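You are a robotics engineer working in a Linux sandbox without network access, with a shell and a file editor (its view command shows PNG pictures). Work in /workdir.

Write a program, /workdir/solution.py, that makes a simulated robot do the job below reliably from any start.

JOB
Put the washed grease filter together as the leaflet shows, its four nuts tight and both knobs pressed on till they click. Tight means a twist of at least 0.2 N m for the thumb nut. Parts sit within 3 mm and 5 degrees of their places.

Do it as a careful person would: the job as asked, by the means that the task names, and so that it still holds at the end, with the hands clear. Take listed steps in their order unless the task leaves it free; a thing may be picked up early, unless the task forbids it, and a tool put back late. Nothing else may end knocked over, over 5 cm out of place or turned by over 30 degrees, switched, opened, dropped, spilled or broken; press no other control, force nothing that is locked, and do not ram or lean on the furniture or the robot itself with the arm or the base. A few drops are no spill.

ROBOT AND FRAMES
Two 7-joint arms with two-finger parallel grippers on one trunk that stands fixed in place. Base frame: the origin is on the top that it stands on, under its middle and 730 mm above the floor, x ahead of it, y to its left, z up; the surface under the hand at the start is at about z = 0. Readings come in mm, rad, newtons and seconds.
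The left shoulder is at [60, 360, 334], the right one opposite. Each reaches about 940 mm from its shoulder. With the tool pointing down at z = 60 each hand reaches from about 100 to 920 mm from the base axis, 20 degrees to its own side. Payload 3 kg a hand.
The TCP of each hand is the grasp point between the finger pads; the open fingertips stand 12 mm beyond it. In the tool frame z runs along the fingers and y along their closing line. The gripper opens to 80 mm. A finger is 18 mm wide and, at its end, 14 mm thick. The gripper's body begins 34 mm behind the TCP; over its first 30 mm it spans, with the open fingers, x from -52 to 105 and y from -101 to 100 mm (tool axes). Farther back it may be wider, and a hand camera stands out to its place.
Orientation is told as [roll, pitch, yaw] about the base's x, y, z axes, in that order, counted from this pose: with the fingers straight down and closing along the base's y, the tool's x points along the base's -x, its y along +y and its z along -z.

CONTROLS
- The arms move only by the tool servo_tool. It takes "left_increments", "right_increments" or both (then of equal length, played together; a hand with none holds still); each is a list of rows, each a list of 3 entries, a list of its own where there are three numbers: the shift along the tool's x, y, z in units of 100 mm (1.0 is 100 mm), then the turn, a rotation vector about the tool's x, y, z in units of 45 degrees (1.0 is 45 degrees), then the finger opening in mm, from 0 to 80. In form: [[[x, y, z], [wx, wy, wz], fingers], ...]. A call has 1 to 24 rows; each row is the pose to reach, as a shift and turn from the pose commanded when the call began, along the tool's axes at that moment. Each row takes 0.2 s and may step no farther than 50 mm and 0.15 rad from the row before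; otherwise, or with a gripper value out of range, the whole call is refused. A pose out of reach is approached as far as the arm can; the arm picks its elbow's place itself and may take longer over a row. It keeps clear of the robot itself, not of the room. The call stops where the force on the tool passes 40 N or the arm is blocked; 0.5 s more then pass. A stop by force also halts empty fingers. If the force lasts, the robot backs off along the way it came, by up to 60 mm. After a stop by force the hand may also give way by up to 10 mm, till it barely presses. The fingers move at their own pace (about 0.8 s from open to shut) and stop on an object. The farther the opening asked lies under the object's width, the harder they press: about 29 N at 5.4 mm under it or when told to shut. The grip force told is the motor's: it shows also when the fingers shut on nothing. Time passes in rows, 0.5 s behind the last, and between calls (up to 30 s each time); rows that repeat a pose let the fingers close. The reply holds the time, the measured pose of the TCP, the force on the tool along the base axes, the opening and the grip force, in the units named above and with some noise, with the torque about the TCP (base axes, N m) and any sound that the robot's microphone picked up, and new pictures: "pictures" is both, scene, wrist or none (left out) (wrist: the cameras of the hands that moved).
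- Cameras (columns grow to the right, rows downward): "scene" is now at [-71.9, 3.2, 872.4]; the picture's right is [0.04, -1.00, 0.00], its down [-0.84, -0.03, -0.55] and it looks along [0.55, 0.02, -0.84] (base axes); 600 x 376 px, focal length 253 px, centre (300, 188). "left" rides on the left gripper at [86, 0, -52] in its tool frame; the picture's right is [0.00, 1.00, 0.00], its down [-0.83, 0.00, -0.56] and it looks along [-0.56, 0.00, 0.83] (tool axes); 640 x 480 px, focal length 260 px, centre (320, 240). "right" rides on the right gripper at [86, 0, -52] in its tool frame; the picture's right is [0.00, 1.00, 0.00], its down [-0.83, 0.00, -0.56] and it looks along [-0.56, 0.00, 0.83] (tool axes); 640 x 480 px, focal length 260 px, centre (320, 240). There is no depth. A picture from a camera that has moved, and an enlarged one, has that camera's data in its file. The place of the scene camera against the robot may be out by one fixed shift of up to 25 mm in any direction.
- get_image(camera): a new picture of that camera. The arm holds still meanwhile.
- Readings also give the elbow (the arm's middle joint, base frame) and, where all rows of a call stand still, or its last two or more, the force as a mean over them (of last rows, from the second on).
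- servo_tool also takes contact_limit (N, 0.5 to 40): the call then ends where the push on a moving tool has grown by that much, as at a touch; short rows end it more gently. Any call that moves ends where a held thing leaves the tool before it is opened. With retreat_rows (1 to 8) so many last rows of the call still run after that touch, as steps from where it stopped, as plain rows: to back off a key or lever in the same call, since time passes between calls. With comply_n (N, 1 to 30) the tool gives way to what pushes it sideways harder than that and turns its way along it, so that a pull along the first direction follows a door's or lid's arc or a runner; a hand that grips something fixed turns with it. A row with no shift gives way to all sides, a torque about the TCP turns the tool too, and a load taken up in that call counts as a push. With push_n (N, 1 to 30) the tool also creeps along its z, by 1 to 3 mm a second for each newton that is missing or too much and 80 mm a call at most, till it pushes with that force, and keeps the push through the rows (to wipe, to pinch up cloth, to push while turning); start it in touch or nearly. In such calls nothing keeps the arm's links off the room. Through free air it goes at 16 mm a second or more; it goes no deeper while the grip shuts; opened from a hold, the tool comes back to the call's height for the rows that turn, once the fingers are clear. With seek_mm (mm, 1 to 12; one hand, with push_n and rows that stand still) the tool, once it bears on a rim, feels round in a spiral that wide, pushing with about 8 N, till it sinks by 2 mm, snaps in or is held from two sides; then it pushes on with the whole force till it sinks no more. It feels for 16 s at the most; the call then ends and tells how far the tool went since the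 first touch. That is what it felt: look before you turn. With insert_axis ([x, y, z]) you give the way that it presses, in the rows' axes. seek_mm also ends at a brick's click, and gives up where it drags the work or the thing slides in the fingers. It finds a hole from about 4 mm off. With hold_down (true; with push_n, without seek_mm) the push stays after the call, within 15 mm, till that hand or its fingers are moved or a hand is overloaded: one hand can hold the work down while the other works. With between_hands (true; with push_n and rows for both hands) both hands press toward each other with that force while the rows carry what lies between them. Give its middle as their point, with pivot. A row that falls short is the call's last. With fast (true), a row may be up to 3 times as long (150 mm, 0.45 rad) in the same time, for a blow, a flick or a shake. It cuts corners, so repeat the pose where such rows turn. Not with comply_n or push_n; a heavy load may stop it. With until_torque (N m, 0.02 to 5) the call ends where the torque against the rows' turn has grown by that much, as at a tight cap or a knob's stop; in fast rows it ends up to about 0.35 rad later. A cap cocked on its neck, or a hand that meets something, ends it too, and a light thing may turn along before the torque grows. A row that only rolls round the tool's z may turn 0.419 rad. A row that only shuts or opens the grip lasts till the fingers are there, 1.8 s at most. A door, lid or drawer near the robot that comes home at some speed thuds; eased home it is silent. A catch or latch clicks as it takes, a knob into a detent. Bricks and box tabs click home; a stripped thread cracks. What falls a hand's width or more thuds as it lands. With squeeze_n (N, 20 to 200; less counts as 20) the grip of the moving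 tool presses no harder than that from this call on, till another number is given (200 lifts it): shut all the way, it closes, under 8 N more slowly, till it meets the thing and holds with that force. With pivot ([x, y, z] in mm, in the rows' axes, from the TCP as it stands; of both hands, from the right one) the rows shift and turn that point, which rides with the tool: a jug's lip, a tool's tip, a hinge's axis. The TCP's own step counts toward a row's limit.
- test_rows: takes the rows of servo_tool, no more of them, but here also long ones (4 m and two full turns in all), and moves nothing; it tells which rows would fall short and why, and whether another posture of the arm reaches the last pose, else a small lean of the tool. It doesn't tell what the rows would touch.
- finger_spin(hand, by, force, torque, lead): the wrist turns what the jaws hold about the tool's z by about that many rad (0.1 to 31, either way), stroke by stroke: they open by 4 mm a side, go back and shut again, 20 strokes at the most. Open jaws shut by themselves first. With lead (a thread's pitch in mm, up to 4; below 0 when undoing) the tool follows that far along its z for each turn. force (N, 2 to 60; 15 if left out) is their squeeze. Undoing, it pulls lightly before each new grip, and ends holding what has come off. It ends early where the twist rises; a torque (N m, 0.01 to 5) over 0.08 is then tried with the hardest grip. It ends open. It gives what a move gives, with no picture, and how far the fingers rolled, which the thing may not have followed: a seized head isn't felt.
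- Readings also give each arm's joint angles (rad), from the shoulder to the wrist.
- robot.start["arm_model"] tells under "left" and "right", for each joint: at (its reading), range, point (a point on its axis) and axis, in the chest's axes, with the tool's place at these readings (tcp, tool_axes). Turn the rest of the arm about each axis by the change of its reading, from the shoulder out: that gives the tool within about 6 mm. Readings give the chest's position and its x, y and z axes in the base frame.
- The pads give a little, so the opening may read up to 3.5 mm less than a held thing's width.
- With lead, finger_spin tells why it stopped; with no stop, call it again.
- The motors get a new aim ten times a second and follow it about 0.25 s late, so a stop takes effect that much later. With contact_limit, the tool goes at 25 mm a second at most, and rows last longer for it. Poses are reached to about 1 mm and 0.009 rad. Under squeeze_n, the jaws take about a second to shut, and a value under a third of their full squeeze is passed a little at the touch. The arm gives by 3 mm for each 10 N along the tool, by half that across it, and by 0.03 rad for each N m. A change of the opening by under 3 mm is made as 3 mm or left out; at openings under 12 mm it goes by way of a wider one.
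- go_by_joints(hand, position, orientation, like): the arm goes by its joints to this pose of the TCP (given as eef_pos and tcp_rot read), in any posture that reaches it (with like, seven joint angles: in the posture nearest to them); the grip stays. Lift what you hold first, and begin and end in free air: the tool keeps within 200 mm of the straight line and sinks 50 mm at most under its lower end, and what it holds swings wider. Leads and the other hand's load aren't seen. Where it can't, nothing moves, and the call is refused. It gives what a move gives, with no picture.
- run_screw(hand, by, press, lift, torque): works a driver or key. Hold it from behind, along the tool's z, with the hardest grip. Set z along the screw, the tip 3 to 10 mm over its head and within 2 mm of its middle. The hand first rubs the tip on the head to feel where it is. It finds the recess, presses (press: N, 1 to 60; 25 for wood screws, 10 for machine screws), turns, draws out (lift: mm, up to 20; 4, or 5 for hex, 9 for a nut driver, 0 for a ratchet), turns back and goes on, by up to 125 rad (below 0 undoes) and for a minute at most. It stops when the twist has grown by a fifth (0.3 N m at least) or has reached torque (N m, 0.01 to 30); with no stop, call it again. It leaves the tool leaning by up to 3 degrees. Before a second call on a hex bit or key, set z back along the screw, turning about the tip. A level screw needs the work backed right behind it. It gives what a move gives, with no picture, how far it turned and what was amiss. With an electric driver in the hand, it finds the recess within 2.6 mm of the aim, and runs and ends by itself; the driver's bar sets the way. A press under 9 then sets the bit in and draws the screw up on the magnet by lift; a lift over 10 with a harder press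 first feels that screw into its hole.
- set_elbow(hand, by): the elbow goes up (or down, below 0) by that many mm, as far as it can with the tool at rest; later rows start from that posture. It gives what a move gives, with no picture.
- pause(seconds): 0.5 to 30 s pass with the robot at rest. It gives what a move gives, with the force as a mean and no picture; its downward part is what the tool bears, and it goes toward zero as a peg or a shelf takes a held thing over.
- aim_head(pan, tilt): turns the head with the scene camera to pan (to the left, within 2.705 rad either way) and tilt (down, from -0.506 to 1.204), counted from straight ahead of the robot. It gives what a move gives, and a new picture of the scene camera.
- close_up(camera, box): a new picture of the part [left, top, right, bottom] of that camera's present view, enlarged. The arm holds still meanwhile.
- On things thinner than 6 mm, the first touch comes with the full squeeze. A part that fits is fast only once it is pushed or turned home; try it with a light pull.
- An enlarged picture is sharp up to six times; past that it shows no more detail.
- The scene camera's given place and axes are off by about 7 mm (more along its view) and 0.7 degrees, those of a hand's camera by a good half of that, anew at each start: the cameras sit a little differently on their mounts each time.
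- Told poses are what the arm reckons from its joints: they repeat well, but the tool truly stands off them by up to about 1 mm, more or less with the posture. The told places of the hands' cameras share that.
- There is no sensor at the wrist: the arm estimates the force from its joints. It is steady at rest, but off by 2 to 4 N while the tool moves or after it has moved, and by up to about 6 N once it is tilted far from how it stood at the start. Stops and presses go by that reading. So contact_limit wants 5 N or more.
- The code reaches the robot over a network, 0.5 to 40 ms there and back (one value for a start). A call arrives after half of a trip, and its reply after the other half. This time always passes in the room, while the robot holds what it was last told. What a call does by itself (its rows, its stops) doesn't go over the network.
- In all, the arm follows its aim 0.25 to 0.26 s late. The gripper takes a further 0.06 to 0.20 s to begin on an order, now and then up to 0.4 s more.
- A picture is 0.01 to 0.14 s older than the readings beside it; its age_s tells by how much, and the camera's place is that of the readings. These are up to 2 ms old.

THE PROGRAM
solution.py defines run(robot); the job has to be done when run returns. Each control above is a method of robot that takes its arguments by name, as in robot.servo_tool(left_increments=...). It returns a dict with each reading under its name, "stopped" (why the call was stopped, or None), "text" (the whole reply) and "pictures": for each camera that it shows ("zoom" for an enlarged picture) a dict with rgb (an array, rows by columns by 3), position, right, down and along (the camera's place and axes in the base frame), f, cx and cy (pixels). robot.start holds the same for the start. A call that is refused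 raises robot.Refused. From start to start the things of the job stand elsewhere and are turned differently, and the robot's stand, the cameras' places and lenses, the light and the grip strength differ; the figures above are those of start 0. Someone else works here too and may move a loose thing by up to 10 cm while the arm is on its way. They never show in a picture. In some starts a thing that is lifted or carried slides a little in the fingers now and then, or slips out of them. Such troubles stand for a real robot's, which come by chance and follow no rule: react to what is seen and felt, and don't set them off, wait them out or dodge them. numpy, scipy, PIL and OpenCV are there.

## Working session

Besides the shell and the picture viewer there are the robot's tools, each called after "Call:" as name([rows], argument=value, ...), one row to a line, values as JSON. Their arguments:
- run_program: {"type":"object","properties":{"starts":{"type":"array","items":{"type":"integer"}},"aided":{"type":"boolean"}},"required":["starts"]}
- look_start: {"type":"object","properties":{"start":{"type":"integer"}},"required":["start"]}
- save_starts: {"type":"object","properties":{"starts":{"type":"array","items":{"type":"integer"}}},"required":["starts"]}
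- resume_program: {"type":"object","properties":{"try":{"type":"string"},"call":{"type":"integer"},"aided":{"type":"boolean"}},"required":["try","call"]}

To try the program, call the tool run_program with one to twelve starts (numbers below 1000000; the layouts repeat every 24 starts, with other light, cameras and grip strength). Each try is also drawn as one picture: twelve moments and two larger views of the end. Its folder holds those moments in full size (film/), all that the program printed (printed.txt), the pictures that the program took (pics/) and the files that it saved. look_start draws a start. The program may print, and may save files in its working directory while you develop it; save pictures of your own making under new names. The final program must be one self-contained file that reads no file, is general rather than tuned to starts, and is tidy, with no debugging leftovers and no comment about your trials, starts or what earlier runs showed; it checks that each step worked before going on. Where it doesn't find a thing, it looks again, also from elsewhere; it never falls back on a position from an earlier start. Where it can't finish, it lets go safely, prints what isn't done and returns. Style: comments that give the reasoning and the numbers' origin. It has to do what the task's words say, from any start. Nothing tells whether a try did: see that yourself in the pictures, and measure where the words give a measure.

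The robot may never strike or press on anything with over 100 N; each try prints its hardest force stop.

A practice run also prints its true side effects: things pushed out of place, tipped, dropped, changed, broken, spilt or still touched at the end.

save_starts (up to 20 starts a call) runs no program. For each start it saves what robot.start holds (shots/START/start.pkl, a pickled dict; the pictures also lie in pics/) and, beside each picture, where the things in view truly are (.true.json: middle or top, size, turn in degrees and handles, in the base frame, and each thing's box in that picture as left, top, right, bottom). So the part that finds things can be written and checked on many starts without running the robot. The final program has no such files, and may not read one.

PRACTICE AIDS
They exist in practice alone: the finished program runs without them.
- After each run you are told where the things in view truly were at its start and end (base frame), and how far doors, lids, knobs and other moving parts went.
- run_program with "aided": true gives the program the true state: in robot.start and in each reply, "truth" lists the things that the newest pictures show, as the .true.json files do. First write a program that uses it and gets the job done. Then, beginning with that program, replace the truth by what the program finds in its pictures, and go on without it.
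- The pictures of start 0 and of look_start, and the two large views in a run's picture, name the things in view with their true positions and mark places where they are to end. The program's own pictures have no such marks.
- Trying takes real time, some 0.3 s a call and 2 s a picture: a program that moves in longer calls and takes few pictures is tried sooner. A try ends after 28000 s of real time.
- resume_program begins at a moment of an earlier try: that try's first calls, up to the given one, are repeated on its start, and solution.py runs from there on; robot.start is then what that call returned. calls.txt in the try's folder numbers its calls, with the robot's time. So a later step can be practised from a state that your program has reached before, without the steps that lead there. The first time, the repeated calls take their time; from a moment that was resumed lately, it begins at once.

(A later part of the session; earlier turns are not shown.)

```bash
cd /workdir; cat src/40_find.py
```

```text
# ------------------------------------------------------------- finding things from overhead

class Plan:
    """A view redrawn as seen from straight above, true to scale at one height."""
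    CELL = 1.25                    # mm; about what an overhead picture resolves

    def __init__(self, view, height):
        self.view, self.height = view, height
        # As far as the arms reach ahead, and as wide as the picture is sharp.
        self.origin = np.array([130.0, view.eye[1] - 550])
        self.size = (round(720 / self.CELL), round(1100 / self.CELL))
        cells = np.stack(np.meshgrid(*map(np.arange, self.size), indexing="ij"), axis=-1)
        points = self.point(cells)
        self.rgb = sample(cv2.GaussianBlur(view.rgb, (0, 0), 0.7), view.project(points)[0])
        self.inside = view.frames(points)

    def point(self, cell):
        ground = self.origin + np.asarray(cell) * self.CELL
        return np.concatenate([ground, np.full_like(ground[..., :1], self.height)], axis=-1)

    def edge_field(self):
        return edge_field(self.rgb, self.inside)


def edge_field(rgb, inside):
    """Two layers from which cos(2a) * first + sin(2a) * second is near 1 on any clear edge
    that faces direction a, whatever its contrast, and near -1 on one across it. The direction
    counts from the picture's first axis, and only the part of it that is inside counts."""
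    image = cv2.GaussianBlur(np.sqrt(rgb + 6), (0, 0), 0.6)
    dx, dy = np.gradient(image, axis=(0, 1))
    xx, yy, xy = (cv2.GaussianBlur((a * b).sum(axis=2), (0, 0), 0.7)
                  for a, b in ((dx, dx), (dy, dy), (dx, dy)))
    floor = 12 * np.median((xx + yy)[inside]) + 0.004
    return np.dstack([xx - yy, 2 * xy]) * (inside / (xx + yy + floor))[..., None]


def peaks(image, span, least):
    """Rows and columns of the local maxima over a least value."""
    highest = cv2.dilate(image, np.ones((span, span), np.uint8))
    return np.argwhere((image >= highest) & (image > least))


def find_oblongs(view, size, top, end_heights):
    """Poses of the rectangles of this size (length, width) whose long edges lie at height top
    and whose ends lie at one of end_heights, the clearest first."""
    plan = Plan(view, top)
    fields = {height: Plan(view, height).edge_field().astype(np.float32)
              for height in {top, *end_heights}}
    long, wide = (round(side / plan.CELL / 2) for side in size)
    canvas = int(np.hypot(*plan.size))
    found = []
    for yaw in np.arange(0, np.pi, 2.4 * plan.CELL / size[0] * 2):     # ends move by 2 cells
        cos, sin = np.cos(yaw), np.sin(yaw)
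        # Canvas (column, row) to plan (column, row); the canvas's rows count along the length.
        warp = np.array([[cos, sin, 0], [-sin, cos, 0]])
        warp[:, 2] = np.array(plan.size[::-1]) / 2 - warp[:, :2] @ (canvas / 2, canvas / 2)
        facing = {height: cv2.warpAffine(field @ np.float32([np.cos(2 * yaw), np.sin(2 * yaw)]),
                                         warp, (canvas, canvas),
                                         flags=cv2.INTER_LINEAR | cv2.WARP_INVERSE_MAP)
                  for height, field in fields.items()}
        sides = cv2.dilate(cv2.blur(-facing[top], (1, 2 * long)), np.ones((1, 3), np.uint8))
        sides = np.minimum(np.roll(sides, wide, axis=1), np.roll(sides, -wide, axis=1))
        score = np.zeros_like(sides)
        for height in end_heights:
            ends = cv2.dilate(cv2.blur(facing[height], (2 * wide, 1)), np.ones((3, 1), np.uint8))
            ends = np.minimum(np.roll(ends, long, axis=0), np.roll(ends, -long, axis=0))
            score = np.maximum(score, np.maximum(sides, 0) * (np.maximum(ends, 0) + 0.15))
        score = np.sqrt(score / 1.15)
        rows, columns = peaks(score, 9, 0.18).T
        cells = np.c_[columns, rows, np.ones(len(rows))] @ warp[::-1].T
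        found.append(np.c_[score[rows, columns], plan.point(cells), np.full(len(rows), yaw)])
    found, spots = np.vstack(found), []
    while len(found) and len(spots) < 200:
        best = found[found[:, 0].argmax()]
        spots.append(shift(*best[1:4]) @ turn(best[4] * Z))
        found = found[(np.linalg.norm(found[:, 1:4] - best[1:4], axis=1) > 10)
                      | (np.abs(wrap(2 * (found[:, 4] - best[4]))) > 0.4)]
    return spots


def find_blobs(view, shape, height):
    """Places and contrasts of spots the size of a nut or knob, the clearest first. Brass is
    yellower than the blue mat and the grey table. The black knobs return less blue than
    either, and are less green than a shadow on the mat."""
    plan = Plan(view, height)
    red, green, blue = np.moveaxis(np.log(plan.rgb + 12), 2, 0)
    yellow = (red + green) / 2 - blue
    layer = yellow if shape is NUT else -blue - np.abs(green - red) - 2 * np.maximum(yellow, 0)
    layer = cv2.GaussianBlur(layer, (0, 0), 4 / plan.CELL)
    radius = 21 / plan.CELL
    around = np.array([np.roll(layer, (round(radius * np.cos(a)), round(radius * np.sin(a))),
                               axis=(0, 1)) for a in np.arange(12) * np.pi / 6])
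    # The median lets a part stand out that has the dark floor, or a shadow, on one side.
    contrast = (layer - np.median(around, axis=0)) * plan.inside
    contrast = cv2.GaussianBlur(contrast, (0, 0), 3 / plan.CELL)
    cells = sorted(peaks(contrast, 15, 0.5 if shape is NUT else 0.3), key=lambda cell: -contrast[tuple(cell)])
    return [(plan.point(cell), contrast[tuple(cell)]) for cell in cells]


def ground_at(mat, points, margin=0.0):
    """The height of mat or table under some points, with the mat taken wider by a margin."""
    local = apply(inverse(mat), points)[..., :2]
    return MAT_TOP * (np.abs(local) < MAT.boxes[0, 1, :2] + margin).all(axis=-1)


def at_rest(shape, spot, mat, margin):
    """A baffle's or bar's pose when it is laid down at a level spot. Across the mat's edge it
    tilts: it rests on the plane over the ground that lets its middle come lowest."""
    grid = shape.size * [(x, y, 0) for x in np.linspace(-0.5, 0.5, 35)
                         for y in np.linspace(-0.5, 0.5, 9)]
    ground = ground_at(mat, apply(spot, grid), margin)
    z, *slopes = linprog([1, 0, 0], -np.c_[np.ones(len(grid)), grid[:, :2]], -ground,
                         bounds=(None, None)).x
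    return shift(*spot[:2, 3], z) @ pose(spot[:3, :3]) @ swing(Z, Z - (*slopes, 0))


def attitudes(shape):
    """How a nut or knob can rest: upright, on its head, on its rim, or on rim and foot."""
    return [np.eye(4), turn(np.pi * X)] + [
        turn(yaw * Z) @ turn(tilt * X) @ turn(-yaw * Z) for tilt in (np.pi / 2, shape.lean)
        for yaw in np.arange(8) * np.pi / 4]


def ways_to_lie(shape, place, mat):
    """The poses in which a part can rest on the ground at about this place. Near the mat's
    edge, which is known only to some mm, it may or may not lie on the mat."""
    middle, ways = apply(place, shape.middle), []
    for margin in (-8, 0, 8):
        if shape in ROUND:
            lying = [shift(*middle) @ way @ shift(*-shape.middle) for way in attitudes(shape)]
            lying = [shift(z=ground_at(mat, middle, margin) - apply(way, shape.points)[:, 2].min())
                     @ way for way in lying]
        else:
            lying = [at_rest(shape, shift(*middle) @ turn(heading(place[:3, 0]) * Z), mat, margin)]
        ways += [way for way in lying if not any(np.allclose(way, w, atol=0.01) for w in ways)]
    return ways


def resting(shape, place):
    """Options for the fit of a part at rest: it may be off along the ground, but hardly in
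    height or tilt."""
    tilts = (0.05, 0.05, 0.4) if shape in ROUND else (0.03, 0.005, 0.1)
    return dict(slack=(6, 6, 0.7, *tilts), axes=turn(heading(place[:3, 0]) * Z)[:3, :3])


def along_bar(place, views, others=()):
    """A bar's pose, moved along its length to where pin, holes and ends show best. In a fit
    of the whole bar its long edges would drown them out."""
    return best_fit(BAR_MARKS, [place @ shift(x) for x in np.arange(-12, 12.1, 1.5)], views,
                    (1, 0.7), (0.7, 0.5), slack=(3, 0.3, 0.1, 1e-3, 1e-3, 1e-3), others=others,
                    axes=place[:3, :3]).place


def find_frame(view, bench):
    """The frame's fit, or None. It looks alike either way round, so the way is taken that is
    nearer to how it stood before."""
    fits, before = [], Y if bench.frame is None else bench.frame[:3, 0]
    for spot in find_oblongs(view, (304, 190), MAT_TOP + RIM, [MAT_TOP + RIM])[:6]:
        guess = spot @ shift(z=-RIM) @ turn(np.pi * Z * (spot[:3, 0] @ before < 0))
        fits.append(Fit(FRAME, guess, [view], (5, 4, 3, 2, 1.5, 1, 1),
                        (10, 10, 4, 0.02, 0.02, 0.1), bench.seated(guess)))
    return max((fit for fit in fits if fit.support > 0.4), key=lambda fit: fit.score, default=None)


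def find_mat(views, frame):
    """The mat's fit, or None. The frame stands on it, and as a rule 61 mm before its middle."""
    usual = shift(*frame[:2, 3]) @ turn(wrap(2 * heading(frame[:3, 0]) - np.pi) / 2 * Z) @ shift(61)
    for spread in ([0], range(-100, 101, 20)):
        fit = best_fit(MAT, [usual @ shift(x, y) for x in spread for y in spread], views, (12, 6),
                       (4, 3, 2), slack=(20, 20, 1, 0.003, 0.003, 0.1), others=[(FRAME, frame)])
        if fit.support > 0.4:
            return fit
    return None


def find_leaflet(views, mat):
    """The leaflet's fit, or None. It stands between the robot and the mat and faces away from
    the robot; its foot is sought as a line, then its place along that line."""
    plan = Plan(views[0], LEAFLET_LEAN[2, 3])
    field = plan.edge_field()
    along = np.linspace(-1, 1, 60)[:, None]
    feet = np.stack(np.meshgrid(np.arange(140, mat[0, 3] - 185, 1.5), views[0].eye[1] + np.arange(-240, 241, 60),
                                indexing="ij"), axis=-1).reshape(-1, 1, 2)
    lines = []
    for yaw in np.arange(-0.5, 0.5, 0.01):
        cells = (feet + 200 * along * (-np.sin(yaw), np.cos(yaw)) - plan.origin) / plan.CELL
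        score = (sample(field, cells[..., ::-1]) @ (np.cos(2 * yaw), np.sin(2 * yaw))).mean(axis=1)
        lines += [(score[i], shift(*feet[i, 0]) @ turn(yaw * Z)) for i in np.argsort(-score)[:4]]
    kept = []
    for _, line in sorted(lines, key=lambda entry: -entry[0]):
        if len(kept) < 6 and all(np.abs(apply(inverse(other) @ line, [200 * Y, -200 * Y])[:, 0]).max()
                                 > 6 for other in kept):
            kept.append(line)
    guesses = [line @ shift(y=y) @ LEAFLET_LEAN for line in kept for y in range(-150, 151, 10)]
    fit = best_fit(LEAFLET, guesses, views, (6, 3), (4, 3, 2, 1.5), keep=6,
                   slack=(10, 10, 2, 0.01, 0.01, 0.05))
    return fit if fit.support > 0.2 else None


def greenness(view, points):
    """How much more green than red the picture shows at some points. This tells the mat from
    steel and table even in shadow, where all of them turn blue."""
    red, green, _ = np.log(sample(view.rgb, view.project(points)[0][None])[0] + 12).T
    return green - red


def mat_level(view, mat):
    """The greenness half way between that of the mat and that of the table before it."""
    strip = np.linspace((0, -450, 0), (0, 450, 0), 90)
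    levels = []
    for x, z in ((-165, MAT_TOP), (-190, 0)):
        points = apply(mat, strip + (x, 0, z))
        seen = view.sees(points)
        if not seen.any():
            return np.inf
        levels.append(np.median(greenness(view, points)[seen]))
    return np.mean(levels)


def on_table(mat, point):
    """The table ends just beyond the mat, and 250 mm to each side of it."""
    x, y, _ = apply(inverse(mat), point)
    return x < 200 and abs(y) < 700


class Part:
    """A loose part as it is believed to lie. merit tells how sure that is, from 0 to 1."""

    def __init__(self, shape, place, merit, fallen=False):
        self.shape, self.place, self.merit = shape, place, merit
        self.fallen = fallen       # measured from several sides, since it may lie on anything
        self.misses = 0            # how often taking it has been tried in vain

    @property
    def middle(self):
        return apply(self.place, self.shape.middle)


def find_steel(view, shape, mat, screens):
    """Fits of what may be baffles or bars of one kind, on the mat or across its edge."""
    height = shape.size[2]
    top = MAT_TOP + height
    face = np.array([(x, y, 0) for x in np.linspace(-0.45, 0.45, 24) for y in (-0.3, 0, 0.3)])
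    level, fits = mat_level(view, mat), []
    for spot in find_oblongs(view, shape.size[:2], top, [top, MAT_TOP + SHEET]):
        points = apply(spot, face * shape.size)
        steel = view.sees(points, screens) & (greenness(view, points) < level)
        if (len(fits) == 16 or not on_table(mat, spot[:3, 3])
                or steel.reshape(6, -1).mean(axis=1).min() < 0.55):      # in every sixth of it
            continue
        guesses = []
        for guess in ways_to_lie(shape, spot, mat):
            middle = apply(guess, height * Z)
            guess = shift(*view.slide(spot[:3, 3], middle[2]) - middle) @ guess
            # Those long edges that were found may be the lower ones.
            guesses += [guess @ shift(y=y) for y in (0, -5, 5)]
        fits.append(best_fit(shape, guesses, [view], (3, 2), (1.5, 1, 1), keep=2, others=screens,
                             **resting(shape, spot)))
    for fit in fits:
        fit.merit = steel_merit(fit)
    return [fit for fit in fits if fit.merit > 0.3]


def steel_merit(fit):
    """Only the ends tell a short baffle from a long one, or a bar from the mat's edge."""
    along = apply(inverse(fit.place), fit.points)[:, 0]
    ends = [fit.borne[side * along > fit.shape.size[0] / 2 - 0.5] for side in (-1, 1)]
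    return np.sqrt(fit.support * min(end.sum() / max(len(end) + 1, 15) for end in ends))


def with_shadow(ways):
    """More guesses for a nut or knob, since its shadow draws its spot off by up to 12 mm."""
    return ways + [shift(x, y) @ way for way in ways if abs(way[2, 2]) > 0.9
                   for x in (-8, 0, 8) for y in (-8, 0, 8) if x or y]


def find_round(view, shape, mat, screens):
    """Fits of what may be nuts or knobs. From afar their edges tell little, so the colour's
    contrast counts toward their merit."""
    fits = []
    for point, contrast in find_blobs(view, shape, MAT_TOP + shape.size[2] * 0.7):
        if (len(fits) == 10 or not on_table(mat, point)
                or not view.sees(point + np.array([20 * Y, -20 * Y]), screens).any()
                or not view.sees(point[None], screens)[0]
                or any(other.distance(apply(inverse(place), [point])) < 7
                       for other, place in screens)):
            continue
        spot = shift(*view.slide(point, ground_at(mat, point) + 12) - shape.middle)
        fit = best_fit(shape, with_shadow(ways_to_lie(shape, spot, mat)), [view], (4, 2.5),
                       (2, 1.5, 1), others=screens, **resting(shape, spot))
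        fit.merit = min(contrast, 1.0) * fit.support
        fits.append(fit)
    return [fit for fit in fits if fit.merit > 0.15]


def overlap(first, second):
    """Whether two fits claim the same piece of ground."""
    def covers(fit, other):
        spine = np.linspace(-0.4, 0.4, 25)[:, None] * other.shape.size * X + other.shape.middle
        local = apply(inverse(fit.place) @ other.place, spine) - fit.shape.middle
        return (np.abs(local) < np.maximum(fit.shape.size / 2, (0, 0, 14)) + 2).all(axis=1).any()
    return covers(first, second) or covers(second, first)


def find_parts(view, mat, screens):
    """Fits of all loose parts in a view. Where two overlap, the better one stands."""
    parts = []
    for finder, shapes in ((find_steel, (SHORT, LONG, BAR)), (find_round, (NUT,)),
                           (find_round, (KNOB,))):
        known = screens + [(part.shape, part.place) for part in parts if part.merit > 0.45]
        fits = [fit for shape in shapes for fit in finder(view, shape, mat, known)]
        for fit in sorted(fits, key=lambda fit: -fit.merit):
            if not any(overlap(fit, part) for part in parts):
                parts.append(Part(fit.shape, fit.place, fit.merit))
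    return parts


SCATTER = 200.0                    # mm: twice as far as someone may move a part


def strange_strokes(view, things):
    """The ends, in pixels, of straight edges that no known thing accounts for."""
    image, grain = view.smoothed(1)
    level = 30 + 150 * grain
    edges = cv2.Canny(np.uint8(np.clip(15 * image, 0, 255)), level / 2, level, L2gradient=True)
    for shape, place in things:
        points, tangents = shape.edges_seen_from(apply(inverse(place), view.eye))
        strokes = apply(place, points[:, None] + tangents[:, None] * [[-4], [4]])
        strokes = view.project(strokes[view.sees(strokes.mean(axis=1))])[0]
        cv2.polylines(edges, strokes.round().astype(np.int32), False, 0, 4)
    strokes = cv2.HoughLinesP(cv2.dilate(edges, np.ones((2, 2))), 1, np.pi / 720, 50,
                              minLineLength=60, maxLineGap=8)
    return [] if strokes is None else strokes.reshape(-1, 2, 2) - 0.5


def strange_lines(views, things):
    """The ends of such edges in space, at the heights where the other views show them best.
    Long and clear ones come first."""
    fields = {view: edge_field(view.rgb, np.ones(view.rgb.shape[:2], bool)) for view in views}
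    heights, parts, lines = np.arange(4, 90, 2.0), np.linspace(0, 1, 20)[:, None], []
    for view in views:
        for stroke in strange_strokes(view, things):
            starts, ends = (view.ground(pixel, heights) for pixel in stroke)
            tracks = (starts[:, None, None] * (1 - parts) + ends[:, None] * parts).reshape(-1, 20, 3)
            clear = 1.0
            for other in views:
                pixels = other.project(tracks)[0]
                across, down = (pixels[:, -1] - pixels[:, 0]).T
                facing = 2 * np.arctan2(-down, across)
                field = (sample(fields[other], pixels) * other.frames(tracks)[..., None]).mean(axis=1)
                clear *= np.maximum(field[:, 0] * np.cos(facing) + field[:, 1] * np.sin(facing), 0)
            start, end = tracks[clear.argmax(), [0, -1]]
            lines.append((clear.max() ** (1 / len(views)) * length(end - start), start, end))
    return [line[1:] for line in sorted(lines, key=lambda line: -line[0])]


def fallen_steel(views, shape, near, things):
    """For each strange edge of about the right length: the poses that have it as an upper edge.
    An edge that lies on a known thing all along is no part's upper edge."""
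    size, taken = shape.size, []
    for start, end in strange_lines(views, things):
        middle, axis, spare = (start + end) / 2, unit(end - start), size[0] - length(end - start)
        if (length(middle[:2] - near[:2]) > SCATTER or spare < -15 or abs(axis[2]) > 0.6
                or all(min(other.distance(apply(inverse(place), [point])) for other, place in things) < 4
                       for point in (start, middle, end))
                or any(max(length(np.cross(point - at, along)) for point in (start, end)) < 3
                       and length(middle - at) < 15 for at, along in taken)):
            continue
        taken.append((middle, axis))
        line = shift(*middle) @ turn(heading(axis) * Z) @ turn(-np.arcsin(axis[2]) * Y)
        guesses = [line @ turn(roll * X) @ shift(x, y, -z) for roll in np.arange(20) * np.pi / 10
                   for x in ([0] if spare < 8 else [-spare / 2, spare / 2])
                   for y in (-size[1] / 2, size[1] / 2) for z in (0, size[2])]
        yield [guess for guess in guesses
               if size[2] / 2 - 3 < apply(guess, shape.middle)[2] < middle[2]]


def fallen_round(views, shape, near, things):
    """For each spot of the right colour and outline: the poses along its sight line."""
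    ways, spots = [way @ shift(*-shape.middle) for way in attitudes(shape)], []
    for view in views:
        for point, _ in find_blobs(view, shape, MAT_TOP + RIM):
            if length(point[:2] - near[:2]) < SCATTER:
                spots.append((view, best_fit(shape, with_shadow([shift(*point) @ way for way in ways]),
                                             [view], (4, 2.5), (2, 1.5))))
    for view, fit in sorted(spots, key=lambda spot: -spot[1].support):
        guesses = [shift(*view.slide(fit.middle, height)) @ way
                   for height in range(12, 75, 7) for way in ways]
        if not any(is_known(shape, guess, things) for guess in guesses):
            yield guesses


def is_known(shape, place, things):
    return any(other is shape and length(apply(at, shape.middle) - apply(place, shape.middle)) < 9
               and (shape in ROUND or abs(at[:3, 0] @ place[:3, 0]) > 0.99) for other, at in things)


def find_fallen(views, shape, last, things):
    """The fit of a part that lies at or round its last pose, on whatever it fell on; or None.
    Its height and tilt are unknown, so it takes views from several sides."""
    finder = fallen_round if shape in ROUND else fallen_steel
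    starts = itertools.islice(filter(None, finder(views, shape, last[:3, 3], things)), 14)
    fits = []
    for guesses in [[shift(x, y) @ last for x in (0, -4, 4) for y in (0, -4, 4)], *starts]:
        fit = best_fit(shape, guesses, views, (4, 2.5), (2, 1.5, 1, 0.7), keep=4, others=things)
        if shape not in ROUND:     # the edge that was seen may have been cut off at both ends
            fit = best_fit(shape, [fit.place @ shift(x) for x in range(-39, 40, 3)], views, (2,),
                           (1.5, 1, 0.7), keep=4, others=things)
        fits.append(fit)
    known = [(view, match_edges(*thing, view, 1.2, [other for other in things if other is not thing]))
             for view in views for thing in things]

    def gain(fit):
        """The frame has many edges that could be a part's. But a part would hide those behind
        it, so what the pictures show of them counts against it."""
        back = inverse(fit.place)
        return fit.score - sum(
            (borne[shape.hides(apply(back, points), apply(back, view.eye), 1.0)] - 0.3).sum()
            for view, (points, _, _, borne) in known)

    def believable(fit):
        """It has to be new, rest on something, and not be sunk into the frame."""
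        gaps = [separation(shape, fit.place, *thing) for thing in things]
        return (min(fit.score, gain(fit)) > 40 and not is_known(shape, fit.place, things)
                and (fit.support > 0.35 if shape in ROUND else steel_merit(fit) > 0.45)
                and min(*gaps, apply(fit.place, shape.points)[:, 2].min()) < 6
                and all(gap > -4 for gap, (other, _) in zip(gaps, things) if other is FRAME))

    log("fallen", [(round(f.support, 2), round(f.score), round(gain(f)), believable(f), "(%.0f %.0f %.0f)" % tuple(f.middle), "roll %.0f" % np.degrees(np.arctan2(f.place[2, 1], f.place[2, 2]))) for f in sorted(fits, key=lambda f: -gain(f))[:4]])
    return max(filter(believable, fits), key=gain, default=None)


def find_mount(view, opening):
    """The hand camera's true pose in its told one, from where its fingers show; or None.
    It is off by some 2.3 mm across its view, 3.6 mm along it and 0.25 degrees."""
    tool = view.told @ inverse(HAND_CAMERA)
    guesses = [shift(*view.told[:3, :3] @ (right, down, along)) @ tool for right in range(-6, 7, 3)
               for down in range(-6, 7, 4) for along in (-6, 0, 6)]
    fit = best_fit(make_finger_edges(opening), guesses, [view], (3, 2, 1.5), (1, 0.7, 0.5, 0.3),
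                   slack=(4, 4, 4, 0.01, 0.01, 0.01))
    return inverse(view.told) @ tool @ inverse(fit.place) @ view.told if fit.support > 0.6 else None
```

```bash
cd /workdir; cat src/50_arm.py
```

```text
# ----------------------------------------------------------------------------------- arms

DOWN = pose(np.diag([-1.0, 1.0, -1.0]))        # the tool at roll = pitch = yaw = 0
TURN_STEP = np.radians(0.5)
HAND_FOCAL, HAND_PICTURE = 260.5, np.array([640.0, 480.0])
SHOULDER_TURN = 1.3                # near a right angle its housing may meet the sill behind it


def tool_at(place, yaw=0.0, pitch=0.0):
    return shift(*place) @ turn(yaw * Z) @ turn(pitch * Y) @ DOWN


class Arm:
    """One arm with its gripper and camera. Both arms share `latest`, the newest reply."""

    def __init__(self, robot, side, latest):
        self.robot, self.side, self.latest = robot, side, latest
        self.sign = 1 if side == "left" else -1
        self.shoulder = np.array([60.0, 360.0 * self.sign, 334.0])
        self.aim, self.opening = self.tool, 80.0
        self.mount, self.calibrated = np.eye(4), False     # the camera's true pose in its told one
        self.load = self.grasp = self.held = None          # a part, its grip, its pose in the tool's

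    def read(self, name):
        return self.latest[f"{self.side}_{name}"]

    @property
    def tool(self):
        axes = Rotation.from_euler("xyz", self.read("tcp_rot")).as_matrix()
        return pose(axes, self.read("eef_pos")) @ DOWN

    @property
    def gap(self):
        return self.read("finger_gap")

    @property
    def holds(self):
        """Whether the fingers stand as far apart as the grip on their load would have them."""
        return bool(self.load) and (max(0.7, self.grasp.width - 3.5) < self.gap
                                    < self.grasp.width + self.grasp.spread + 2)

    def bodies(self, tool):
        """Hand and load with their poses, for a pose of the tool."""
        load = [(self.load.shape, tool @ self.held)] if self.load else []
        return [(make_hand(self.opening or self.grasp.width), tool)] + load

    def call(self, control, **arguments):
        reply = getattr(self.robot, control)(**arguments)
        self.latest.update(reply)
        if abs(self.read("joint angles")[0]) > 1.35: log("Q1", self.side, control, np.round(self.read("joint angles"), 1), show(self.tool @ DOWN))
        if reply["stopped"] and "40 N" in reply["stopped"] or reply.get("heard"): log("!!", reply["stopped"], reply.get("heard"))
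        return reply

    def lean_and_twist(self, tool):
        """A tool's orientation as a lean from straight down (a rotation vector) after a twist
        about the vertical. The twist counts from the middle of the last joint's range, which
        is 45 degrees off the line from the shoulder, and so runs from -2.86 to 2.86."""
        lean = swing(-Z, tool[:3, 2])
        yaw = heading((inverse(lean) @ tool @ DOWN)[:3, 0])
        return turn_of(lean), wrap(yaw - self.mid_yaw(tool[:3, 3]))

    def mid_yaw(self, place):
        return heading(place - self.shoulder) - self.sign * np.pi / 4

    def path(self, start, end, step=40.0, turn_step=0.12):
        """Poses on a straight line that turn the way round which the wrist allows."""
        (lean, twist), (last_lean, last_twist) = map(self.lean_and_twist, (start, end))
        spin = last_twist - twist + wrap(self.mid_yaw(end[:3, 3]) - self.mid_yaw(start[:3, 3]))
        count = int(max(length(end[:3, 3] - start[:3, 3]) / step,
                        (abs(spin) + length(last_lean - lean)) / turn_step)) + 1
        yaw = twist + self.mid_yaw(start[:3, 3])
        return [shift(*(start[:3, 3] + part * (end[:3, 3] - start[:3, 3])))
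                @ turn(lean + part * (last_lean - lean)) @ tool_at((0, 0, 0), yaw + part * spin)
                for part in np.arange(1, count + 1) / count]

    def rows(self, poses):
        steps = [inverse(self.aim) @ target for target in poses]
        return {f"{self.side}_increments": [
            [(step[:3, 3] / 100).tolist(), (turn_of(step) / (np.pi / 4)).tolist(), self.opening]
            for step in steps]}

    def wrist(self, tool):
        """Where the wrist joint is: 207 mm behind the TCP and 88 mm toward the shoulder."""
        behind, along = apply(tool, -207 * Z), tool[:3, 2]
        inward = self.shoulder - behind
        return behind + 88 * unit(inward - (inward @ along) * along)

    def elbow(self, wrist):
        """Where the elbow is when it is up. Upper arm and forearm are 327 and 393 mm long."""
        span, along = length(wrist - self.shoulder), unit(wrist - self.shoulder)
        out = (span ** 2 + 327 ** 2 - 393 ** 2) / (2 * span)
        return (self.shoulder + out * along
                + np.sqrt(max(327 ** 2 - out ** 2, 0)) * unit(Z - along[2] * along))

    def bend(self, tool):
        """How far the wrist is bent down from straight. The forearm's own axis is 0.21 rad off
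        the line from elbow to wrist."""
        wrist = self.wrist(tool)
        across = unit(np.cross(Z, wrist - self.shoulder))
        return np.arcsin(np.cross(unit(wrist - self.elbow(wrist)), tool[:3, 2]) @ across) - 0.21

    def strain(self, tool):
        """Below 1 where the arm should reach a pose. Its joints let the wrist be 213 to 719 mm
        from the shoulder; a little of that, and of the twist, is kept in reserve. A wrist that
        is nearly straight counts as strained too, since it may flip over or swing the elbow."""
        span = length(self.wrist(tool) - self.shoulder)
        return max(span / 705, 228 / span, abs(self.lean_and_twist(tool)[1]) / 2.7,
                   min(0.97, 0.88 - 0.3 * self.bend(tool)))

    def eased(self, tool):
        """The pose, farther out if need be: close to its shoulder the arm is in its own way."""
        outward = unit((tool[:3, 3] - self.shoulder) * (1, 1, 0))
        while length(self.wrist(tool) - self.shoulder) < 240:
            tool = shift(*10 * outward) @ tool
        return tool

    def spine(self, tool):
        """Points along upper arm and forearm."""
        wrist = self.wrist(tool)
        elbow = self.elbow(wrist)
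        return np.r_[np.linspace(self.shoulder, elbow, 10), np.linspace(elbow, wrist, 12)]

    def tour(self, targets, step=40.0, turn_step=0.12):
        poses = [self.aim]
        for target in targets:
            poses += self.path(poses[-1], target, step, turn_step)
        return poses[1:]

    def shoulder_turns(self, poses):
        """How far the first joint would be turned at each of some poses. The arm follows its
        rows by the smallest change of those joints that aren't at a stop."""
        model, chest = self.robot.start["arm_model"][self.side], shift(*self.latest["chest position"])
        angles, (low, high), turns = np.array(self.read("joint angles")), np.transpose(model["range"]), []
        for target in np.repeat(poses, 2, axis=0):
            chain, points, axes = chest, [], []
            for point, axis, change in zip(model["point"], model["axis"], angles - model["at"]):
                points.append(apply(chain, point))
                axes.append(chain[:3, :3] @ axis)
                chain = chain @ turned_about(np.eye(4), point, turn(change * np.array(axis)))
            tool = chain @ pose(np.transpose(model["tool_axes"]), model["tcp"])
            effects = np.c_[np.cross(axes, tool[:3, 3] - points) / 1e3, axes]       # m and rad
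            error = np.r_[(target - tool)[:3, 3] / 1e3, turn_of(target @ inverse(tool))]
            for _ in range(2):
                moved = angles + effects @ np.linalg.solve(effects.T @ effects + 1e-3 * np.eye(6), error)
                effects[(moved < low) | (moved > high)] = 0
            angles = moved
            turns.append(abs(angles[0]))
        return turns[1::2]

    def reaches(self, *targets):
        """Ask the robot whether it could go through these poses in turn."""
        rows = self.rows(self.tour(targets, 400.0, 1.2))
        try:
            return "every row is in reach" in self.robot.test_rows(**rows)["text"]
        except self.robot.Refused:
            return False

    def follow(self, poses, **options):
        """Play some poses. Rows count from the pose last commanded, so that is kept track of;
        after a stop or a push only the measured pose tells where it is."""
        reply = self.call("servo_tool", **self.rows(poses), **options)
        self.aim = poses[-1]
        if reply["stopped"] or self.error(self.aim) > 2.5:
            self.aim = self.tool
        return reply

    def move(self, target, step=40.0, **options):
        """Go straight to a pose. The reply's "stopped" tells of anything in the way."""
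        for _ in range(6):
            poses = self.path(self.aim, target, step)
            reply = self.follow(poses[:22], **options)
            if reply["stopped"] or len(poses) <= 22:
                break
        return reply

    def fly(self, target):
        """Go through free air, and bring the elbow back up. That is done on the way, too,
        wherever the shoulder would otherwise turn too far."""
        left = np.inf
        while True:
            poses = self.path(self.aim, target)
            count = max(2, np.argmax(np.r_[self.shoulder_turns(poses[:22]), np.inf] > SHOULDER_TURN))
            reply = self.follow(poses[:count])
            if not reply["stopped"]:
                self.lift_elbow()
            if reply["stopped"] or not count < len(poses) < left:
                return reply
            left = len(poses)

    def move_by(self, vector, step=40.0, **options):
        return self.move(shift(*vector) @ self.aim, step, **options)

    def roll(self, place, twist, sink, **options):
        """Turn the upright tool about a place to a twist, sinking by so many mm on the way.
        A row that only rolls may turn 0.419 rad; the first one rights the tool."""
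        twist_now = self.lean_and_twist(self.aim)[1]
        parts = np.linspace(0, 1, int(abs(twist - twist_now) / 0.38) + 2)
        return self.follow([tool_at(place - sink * part * Z, self.mid_yaw(place) + twist_now
                                    + part * (twist - twist_now)) for part in parts], **options)

    def settle(self, target):
        """Come as close to a pose as the motors can. They take their aim in whole steps of
        1 mm and half a degree along and about the base's axes, so only such steps are asked."""
        for _ in range(3):
            tool = self.tool
            steps = np.round(0.9 * np.r_[target[:3, 3] - tool[:3, 3],
                                         turn_of(target @ inverse(tool)) / TURN_STEP])
            if not steps.any():
                break
            self.move(shift(*steps[:3])
                      @ turned_about(self.aim, self.aim[:3, 3], turn(steps[3:] * TURN_STEP)))

    @property
    def twisted(self):
        """Whether the elbow has drifted round or the wrist has flipped over. Either may happen
        where two joints' axes pass through one line. The elbow would in the end come down on
        the leaflet, and the wrist soon meets its stop."""
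        angles = self.read("joint angles")
        return abs(angles[2]) > 0.7 or abs(angles[4]) > 2.0

    def lift_elbow(self):
        """Each sideways move swings the elbow a little, and so lower. Bring it back up."""
        sag = self.elbow(self.wrist(self.tool))[2] - self.read("elbow")[2]
        if sag > (10 if abs(self.read("joint angles")[0]) < SHOULDER_TURN - 0.2 else 6):
            q = self.read("joint angles")
            r = self.call("set_elbow", hand=self.side, by=float(sag))
            log("elbow", self.side, sag, np.round(q[:3], 1), np.round(self.read("joint angles")[:3], 1), self.elbow(self.wrist(self.tool))[2] - self.read("elbow")[2], show(inverse(self.aim) @ self.tool), r["stopped"])

    def untwist(self, place):
        """Go by the joints into the plain posture, with the tool straight ahead of the shoulder."""
        try:
            self.call("go_by_joints", hand=self.side, position=place.tolist(),
                      orientation=[0, 0, 0], like=[0, 0, 0, 2.0, 0, 1.1, 0])
        except self.robot.Refused:
            print(f"The {self.side} arm stays in its awkward posture.")
        self.aim = self.tool
        log("untwisted", np.round(self.read("joint angles"), 1).tolist(), show(self.tool @ DOWN))

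    def error(self, target, lever=100.0):
        """How far the tool is from a pose, with its turn counted at a lever's end."""
        off = inverse(self.tool) @ target
        return max(length(off[:3, 3]), lever * length(turn_of(off)))

    def grip(self, opening, **options):
        self.opening = float(opening)
        return self.follow([self.aim] * 2, **options)

    def snap(self, box):
        return self.robot.close_up(camera=self.side, box=[float(edge) for edge in box]
                                   )["pictures"]["zoom"]

    def view(self, picture):
        return View(picture, self.mount, [(make_hand(self.gap, False), self.tool)])

    def look(self, points, margin=12.0):
        """A view enlarged so that it just holds these points and a margin in mm."""
        local = apply(inverse(self.tool @ HAND_CAMERA @ self.mount), points)
        depth = np.maximum(local[:, 2:], 30)
        low, high = (np.clip(pick((local[:, :2] + side * margin) / depth, axis=0) * HAND_FOCAL
                             + HAND_PICTURE / 2, 0, HAND_PICTURE)
                     for side, pick in ((-1, np.min), (1, np.max)))
        half = HAND_PICTURE / 2 * max(((high - low) / HAND_PICTURE).max(), 1 / 6)
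        middle = np.clip((low + high) / 2, half, HAND_PICTURE - half)
        return self.view(self.snap([*(middle - half), *(middle + half)]))

    def look_all(self):
        return self.view(self.snap([0, 0, *HAND_PICTURE]))

    def look_wide(self):
        """The whole picture at twice its size, joined from four close-ups. Each has an
        exposure of its own, which is evened out along the seams."""
        pictures = [self.snap([x, y, x + 320, y + 240]) for y in (0, 240) for x in (0, 320)]
        a, b, c, d = (np.asarray(picture["rgb"], np.float32) for picture in pictures)

        def evened(tile, own_edge, other_edge):
            return tile * np.median((other_edge.mean(axis=2) + 1) / (own_edge.mean(axis=2) + 1))

        b, c = evened(b, b[:, :2], a[:, -2:]), evened(c, c[:2], a[-2:])
        d = evened(d, d[:2], b[-2:])
        return self.view(dict(pictures[0], rgb=np.vstack([np.hstack([a, b]), np.hstack([c, d])])))
```

```bash
cd /workdir; cat src/60_plan.py
```

```text
# ------------------------------------------------------- what lies where, and how to take it

class Miss(Exception):
    """A step didn't work. The job looks again and tries anew."""


class Lost(Exception):
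    """A part can't be found anywhere, so the job can't go on."""


class Seat:
    """A place that a part has to end in, in the frame's axes."""

    def __init__(self, shape, x, y, z, first_touch):
        self.shape, self.filled = shape, False
        self.place = shift(x, y, z) @ turn(np.pi / 2 * Z * (shape in (SHORT, LONG)))
        self.lead_in = first_touch - z         # how far over its seat the part meets the frame


def make_seats():
    """In the leaflet's order. Outer baffles come first, while the fingers have room there."""
    seats = [Seat(SHORT, PITCH * k, 0, LOWER_LEDGE, UPPER_LEDGE + 9) for k in (-2, 2, -1, 1, 0)]
    seats += [Seat(LONG, PITCH * k, 0, UPPER_LEDGE, RIM) for k in (-1.5, 1.5, -0.5, 0.5)]
    seats += [Seat(BAR, 0, y, RIM, STUD_TOP) for y in (STUD_Y, -STUD_Y)]
    seats += [Seat(NUT, x, y, BAR_TOP, STUD_TOP) for y in (STUD_Y, -STUD_Y)
              for x in (STUD_X, -STUD_X)]
    return seats + [Seat(KNOB, 0, y, BAR_TOP, RIM + PIN_TOP) for y in (STUD_Y, -STUD_Y)]


class Bench:
    """What is known of the things on the table."""

    def __init__(self):
        self.frame = self.mat = self.leaflet = None
        self.seats, self.loose = make_seats(), []

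    def seated(self, frame):
        return [(seat.shape, frame @ seat.place) for seat in self.seats if seat.filled]

    def wanted(self, shape):
        return sum(seat.shape is shape and not seat.filled for seat in self.seats)

    def over_frame(self, point):
        return (np.abs(apply(inverse(self.frame), point)[:2]) < FRAME_BLOCK.boxes[0, 1, :2] + 5).all()

    def things(self, but=None):
        return ([(FRAME, self.frame), (LEAFLET, self.leaflet)] + self.seated(self.frame)
                + [(part.shape, part.place) for part in self.loose if part is not but])

    def over_ground(self, shape, place):
        points = apply(place, shape.points)
        return float((points[:, 2] - ground_at(self.mat, points, 3.0)).min())

    def room(self, shape, place, but=None):
        """The free room round a body, up to 100 mm. The leaflet is known least well, so the
        gap to it counts half."""
        room = 100.0
        for other, other_place in self.things(but):
            if other is LEAFLET or length(other_place[:2, 3] - place[:2, 3]) < 250 + other.points.max():
                room = min(room, separation(shape, place, other, other_place) / (1 + (other is LEAFLET)))
        return room


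class Grip:
    """A way to hold a part: the tool's pose in the part's axes, the width between the pads,
    and the play left on each side of it as the fingers come down. A part that is taken askew
    spreads the pads more, unless they square it up."""

    def __init__(self, tool, width, play, cost):
        self.tool, self.width, self.cost = tool, width, cost + 0.7 * (7 - play)
        self.opening, self.release = width + 2 * play, width + 6
        self.squared, self.spread = inverse(tool), 0.0


def steel_grips(shape):
    """Across the width, or on one wall of a short baffle, since the outer slots leave no room
    for a finger. The fingertips, 12 mm beyond the TCP, come as deep as they can: to some 3 mm
    over the mat or the channel's floor. Off the middle the part's weight may turn it in the pads."""
    holds = {SHORT: [(0, 15, BAFFLE_WIDTH, 0)] + [(y, 17, SHEET, 3) for y in (-17, 17)],
             LONG: [(0, 15, BAFFLE_WIDTH, 0)], BAR: [(0, 14.5, BAR_WIDTH, 0)]}[shape]
    return [Grip(tool_at((x, y, z + higher), yaw, pitch), width, play,
                 cost + abs(x) * shape.size[0] / 1e3 + 2 * higher + 20 * abs(pitch))
            for y, z, width, cost in holds for x in (0, -16, 16, -32, 32, -48, 48)
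            for higher in (0, 2, 4) for play in (7, 4.5, 3) for yaw in (0, np.pi)
            for pitch in (0, -0.25, 0.25) if z + higher < shape.size[2] + 8.5]


def tumbled_grips(part):
    """Grips on a baffle or bar that lies on its back or side, or leans on something. The hand
    may stand 0.3 rad rolled against it, since the pads then still meet the same two faces.
    A little off its middle leaves room for the other hand."""
    shape, grips = part.shape, []
    for quarter in range(4):
        face = shift(*shape.middle) @ turn(quarter * np.pi / 2 * X)
        width, depth = np.roll(shape.size[1:], quarter)
        if (part.place @ face)[2, 2] < 0.55:
            continue
        for x, higher, play, yaw, pitch, roll in itertools.product(
                (0, -16, 16, -32, 32, -48, 48), (0, 3), (7, 3.5), (0, np.pi), (0, -0.25, 0.25),
                (0, -0.3, 0.3)):
            square = face @ tool_at((x, 0, 14.5 + higher - depth / 2), yaw, pitch)
            grip = Grip(turned_about(square, shape.middle, turn(roll * X)), width, play,
                        4 + abs(abs(x) - 16) / 8 + 2 * higher + 20 * abs(pitch) + 20 * abs(roll))
            grip.squared, grip.spread = inverse(square), depth * abs(roll)
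            grip.opening += grip.spread
            grips.append(grip)
    return grips


def round_grips(shape):
    """Across the head and along the axis, as a nut or knob is put on."""
    return [Grip(tool_at(shape.middle + 4 * Z, yaw), shape.size[0], play, 0)
            for yaw in np.arange(24) * np.pi / 12 for play in (7, 4)]


def leaning_grips(part, bench):
    """Grips across the head of a nut or knob, with the tool leaning. It leans as far toward
    the part's top as the ground allows; leaning back the other way then turns the part by some
    80 degrees, from its head to its side or from its side to its foot."""
    axis, width = part.place[:3, 2], part.shape.size[0]
    yaws = (np.arange(16) * np.pi / 8 if abs(axis[2]) > 0.9
            else heading(axis) + np.array([0, np.pi]))
    grips = []
    for yaw in yaws:
        for pitch in np.radians(np.arange(-35, 51, 5)):
            tool = tool_at(part.middle, yaw, pitch) @ shift(z=-3)
            tool = shift(z=max(0, 2 - bench.over_ground(make_hand(width + 14), tool))) @ tool
            x, _, z = apply(inverse(tool), part.middle)
            if abs(x) < 8.5 and z < 11:                     # still between the pads
                cost = 20 * angle_between(-tool[:3, 2], axis) + np.hypot(x, z) / 2
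                grips += [Grip(inverse(part.place) @ tool, width, play, cost) for play in (7, 4)]
    return grips


def crowding(bench, arm, opening, tool, but=None):
    """What it costs to stand at a pose, for want of room or reach; inf where it can't be."""
    hand, strain = make_hand(opening), arm.strain(tool)
    if strain > 1:
        return np.inf
    links = LEAFLET.distance(apply(inverse(bench.leaflet), arm.spine(tool))) - 70
    room = min(3 * bench.over_ground(hand, tool), links / 10)
    if room < 1:
        return np.inf
    room = min(room, bench.room(hand, tool, but))
    if room < 1:
        return np.inf
    strain = max(strain, arm.strain(shift(z=60) @ tool))       # it has to rise from there
    return 1.5 * max(0, 6 - room) + 30 * max(0, strain - 0.85) + 3 * strain


def best_seating(bench, arm, seat, grip):
    """The cost of the best way to stand at a seat with this grip, and the part's pose in the
    frame's axes. A round part may go on at any turn, the others either way round."""
    count = 12 if seat.shape in ROUND else 2
    ways = [seat.place @ turn(2 * np.pi * k / count * Z) for k in range(count)]
    return min(((crowding(bench, arm, grip.release, bench.frame @ way @ grip.tool), way)
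                for way in ways), key=lambda option: option[0])


def in_reach(options):
    """The first of some options (arm, tool, ...) that the robot says it reaches, or None. If it
    would turn the shoulder too far, the next thirty are searched for a better one. Where a lean
    has been refused twice, the rest with that lean aren't asked about."""
    best, least_turn, patience, refused = None, np.inf, 30, []
    for option in options:
        arm, tool = option[:2]
        if sum(other is arm and length(axis - tool[:3, 2]) < 0.05 for other, axis in refused) > 1:
            continue
        way = arm.eased(shift(z=90) @ tool), tool
        shoulder_turn = max(arm.shoulder_turns(arm.tour(way, 60.0, 0.2))[-3:])
        if shoulder_turn < least_turn:
            if arm.reaches(*way):
                best, least_turn = option, shoulder_turn
            else:
                refused.append((arm, tool[:3, 2]))
        patience -= best is not None
        if least_turn < SHOULDER_TURN or not patience or len(refused) == 40:
            break
    return best


def ranked_grips(bench, arms, part, grips, seat):
    """Arm, tool pose and grip for all ways to take a part (and to bring it to a seat, if one
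    is given), the cheapest first. Dear ones are only worked out if they are asked for."""
    queue = []
    for arm in arms:
        # A round part turns freely at its seat, so all its grips fare alike there.
        alike = seat and part.shape in ROUND and best_seating(bench, arm, seat, grips[0])[0]
        for grip in grips:
            tool = part.place @ grip.tool
            # Little turning from where the hand is saves time and keeps plans steady.
            cost = (grip.cost + 0.6 * length(turn_of(inverse(arm.aim) @ tool))
                    + 2 * (length(arm.aim[:2, 3] - tool[:2, 3]) > 80))
            queue.append((cost + alike if alike else cost, len(queue), False, alike, arm, tool, grip))
    heapq.heapify(queue)
    while queue and queue[0][0] < np.inf:
        cost, number, checked, alike, arm, tool, grip = heapq.heappop(queue)
        if checked:
            yield arm, tool, grip
            continue
        cost += crowding(bench, arm, grip.opening, tool, part)
        if seat and not alike and cost < np.inf:
            cost += best_seating(bench, arm, seat, grip)[0]
        heapq.heappush(queue, (cost, number, True, alike, arm, tool, grip))


def plan_pick(bench, arms, part, seat):
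    """An arm and a grip for a part, and whether they take it straight to its seat. If nothing
    does, because it lies the wrong way up, too tightly or too far off, it is laid down first."""
    grips = round_grips(part.shape) if part.shape in ROUND else steel_grips(part.shape)
    direct = part.place[2, 2] > 0.9 and in_reach(ranked_grips(bench, arms, part, grips, seat))
    if not direct:
        grips = leaning_grips(part, bench) if part.shape in ROUND else grips + tumbled_grips(part)
    option = direct or in_reach(ranked_grips(bench, arms, part, grips, None))
    if not option:
        raise Miss(f"no way to take a {part.shape.name}")
    return option[0], option[2], bool(direct)


def plan_handover(bench, giver, taker):
    """The giver's pose and the taker's grip that turn a baffle or bar the right way up. The
    hands lean toward each other, with the part lengthwise between them, over the mat beside
    the frame. Their fingers, 21 mm wide, take it 36 mm apart."""
    shape, x = giver.load.shape, inverse(giver.held)[0, 3]
    place = min(apply(bench.mat, [(0, y, 190) for y in (-250, 250)]), key=lambda place: abs(place[1]))
    half_turn = angle_between(giver.held[:3, 2], -Z) / 2
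    for more, yaw, takers_yaw in itertools.product((0, -0.4, 0.4), (0, np.pi), (0, np.pi)):
        offer = shift(*place) @ turn(-giver.sign * (half_turn + more) * X) @ tool_at((0, 0, 0), yaw)
        grip = Grip(tool_at((x - np.copysign(36, x), 0, 14.5), takers_yaw), shape.size[1], 7, 0)
        tool = offer @ giver.held @ grip.tool
        if tool[1, 2] * giver.sign > 0.3 and giver.reaches(offer) and taker.reaches(tool @ shift(z=-60), tool):
            return offer, grip
    raise Miss(f"no way to turn a {shape.name} over")


def plan_aside(bench, arm):
    """A tool pose that sets the load down on free mat, where both arms can take it, and as
    nearly upright, or level, as the ground lets the hand lean. The place that it came from is no good."""
    shape, held, opening, leans = arm.load.shape, arm.held, arm.grasp.opening, []
    for pitch in np.radians(np.arange(-35, 51, 5)):
        tool = tool_at((0, 0, 0), 0, pitch)
        part_low = apply(tool @ held, shape.points)[:, 2].min()
        low = min(part_low, apply(tool, make_hand(opening).points)[:, 2].min() - 1.5)
        tilt = angle_between((tool @ held)[:3, 2], Z) if shape in ROUND else abs((tool @ held)[2, 0])
        leans.append((tilt + 0.04 * (part_low - low), tilt, shift(z=MAT_TOP - low) @ tool))
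    leans.sort(key=lambda lean: lean[0])

    def merit(spot):
        free = min(other.distance(apply(inverse(place), [spot + 25 * Z]))
                   for other, place in bench.things() + [(FRAME_BLOCK, bench.frame)])
        return (min(free, 90) - 0.2 * np.hypot(spot[0] - 470, spot[1])
                - 30 * (length((spot - arm.load.middle)[:2]) < 30))

    spots = sorted((apply(bench.mat, (x, y, 0)) * (1, 1, 0) for x in range(-140, 141, 35)
                    for y in range(-420, 421, 35)), key=merit, reverse=True)

    def options():
        for _, tilt, leaning in leans[:4]:
            for spot in spots[:30]:
                tools = [shift(*spot) @ turn(k * np.pi / 6 * Z) @ leaning for k in range(12)]
                for tool, opposite in sorted(zip(tools, tools[6:] + tools[:6]),
                                             key=lambda pair: arm.strain(pair[0])):
                    # A part that comes to lie on its side is taken next from the other side.
                    if (all(arm.bend(way) > 0.15 and crowding(bench, arm, opening, way) < 7
                            for way in ([tool] if tilt < 0.4 else [tool, opposite]))
                            and ground_at(bench.mat, apply(tool @ held, shape.points), -10).all()
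                            and bench.room(shape, tool @ held) > 25
                            and bench.over_ground(shape, tool @ held) < 8):
                        yield arm, tool

    option = in_reach(options())
    if not option:
        raise Miss(f"no room to lay a {shape.name} down")
    return option[1]
```

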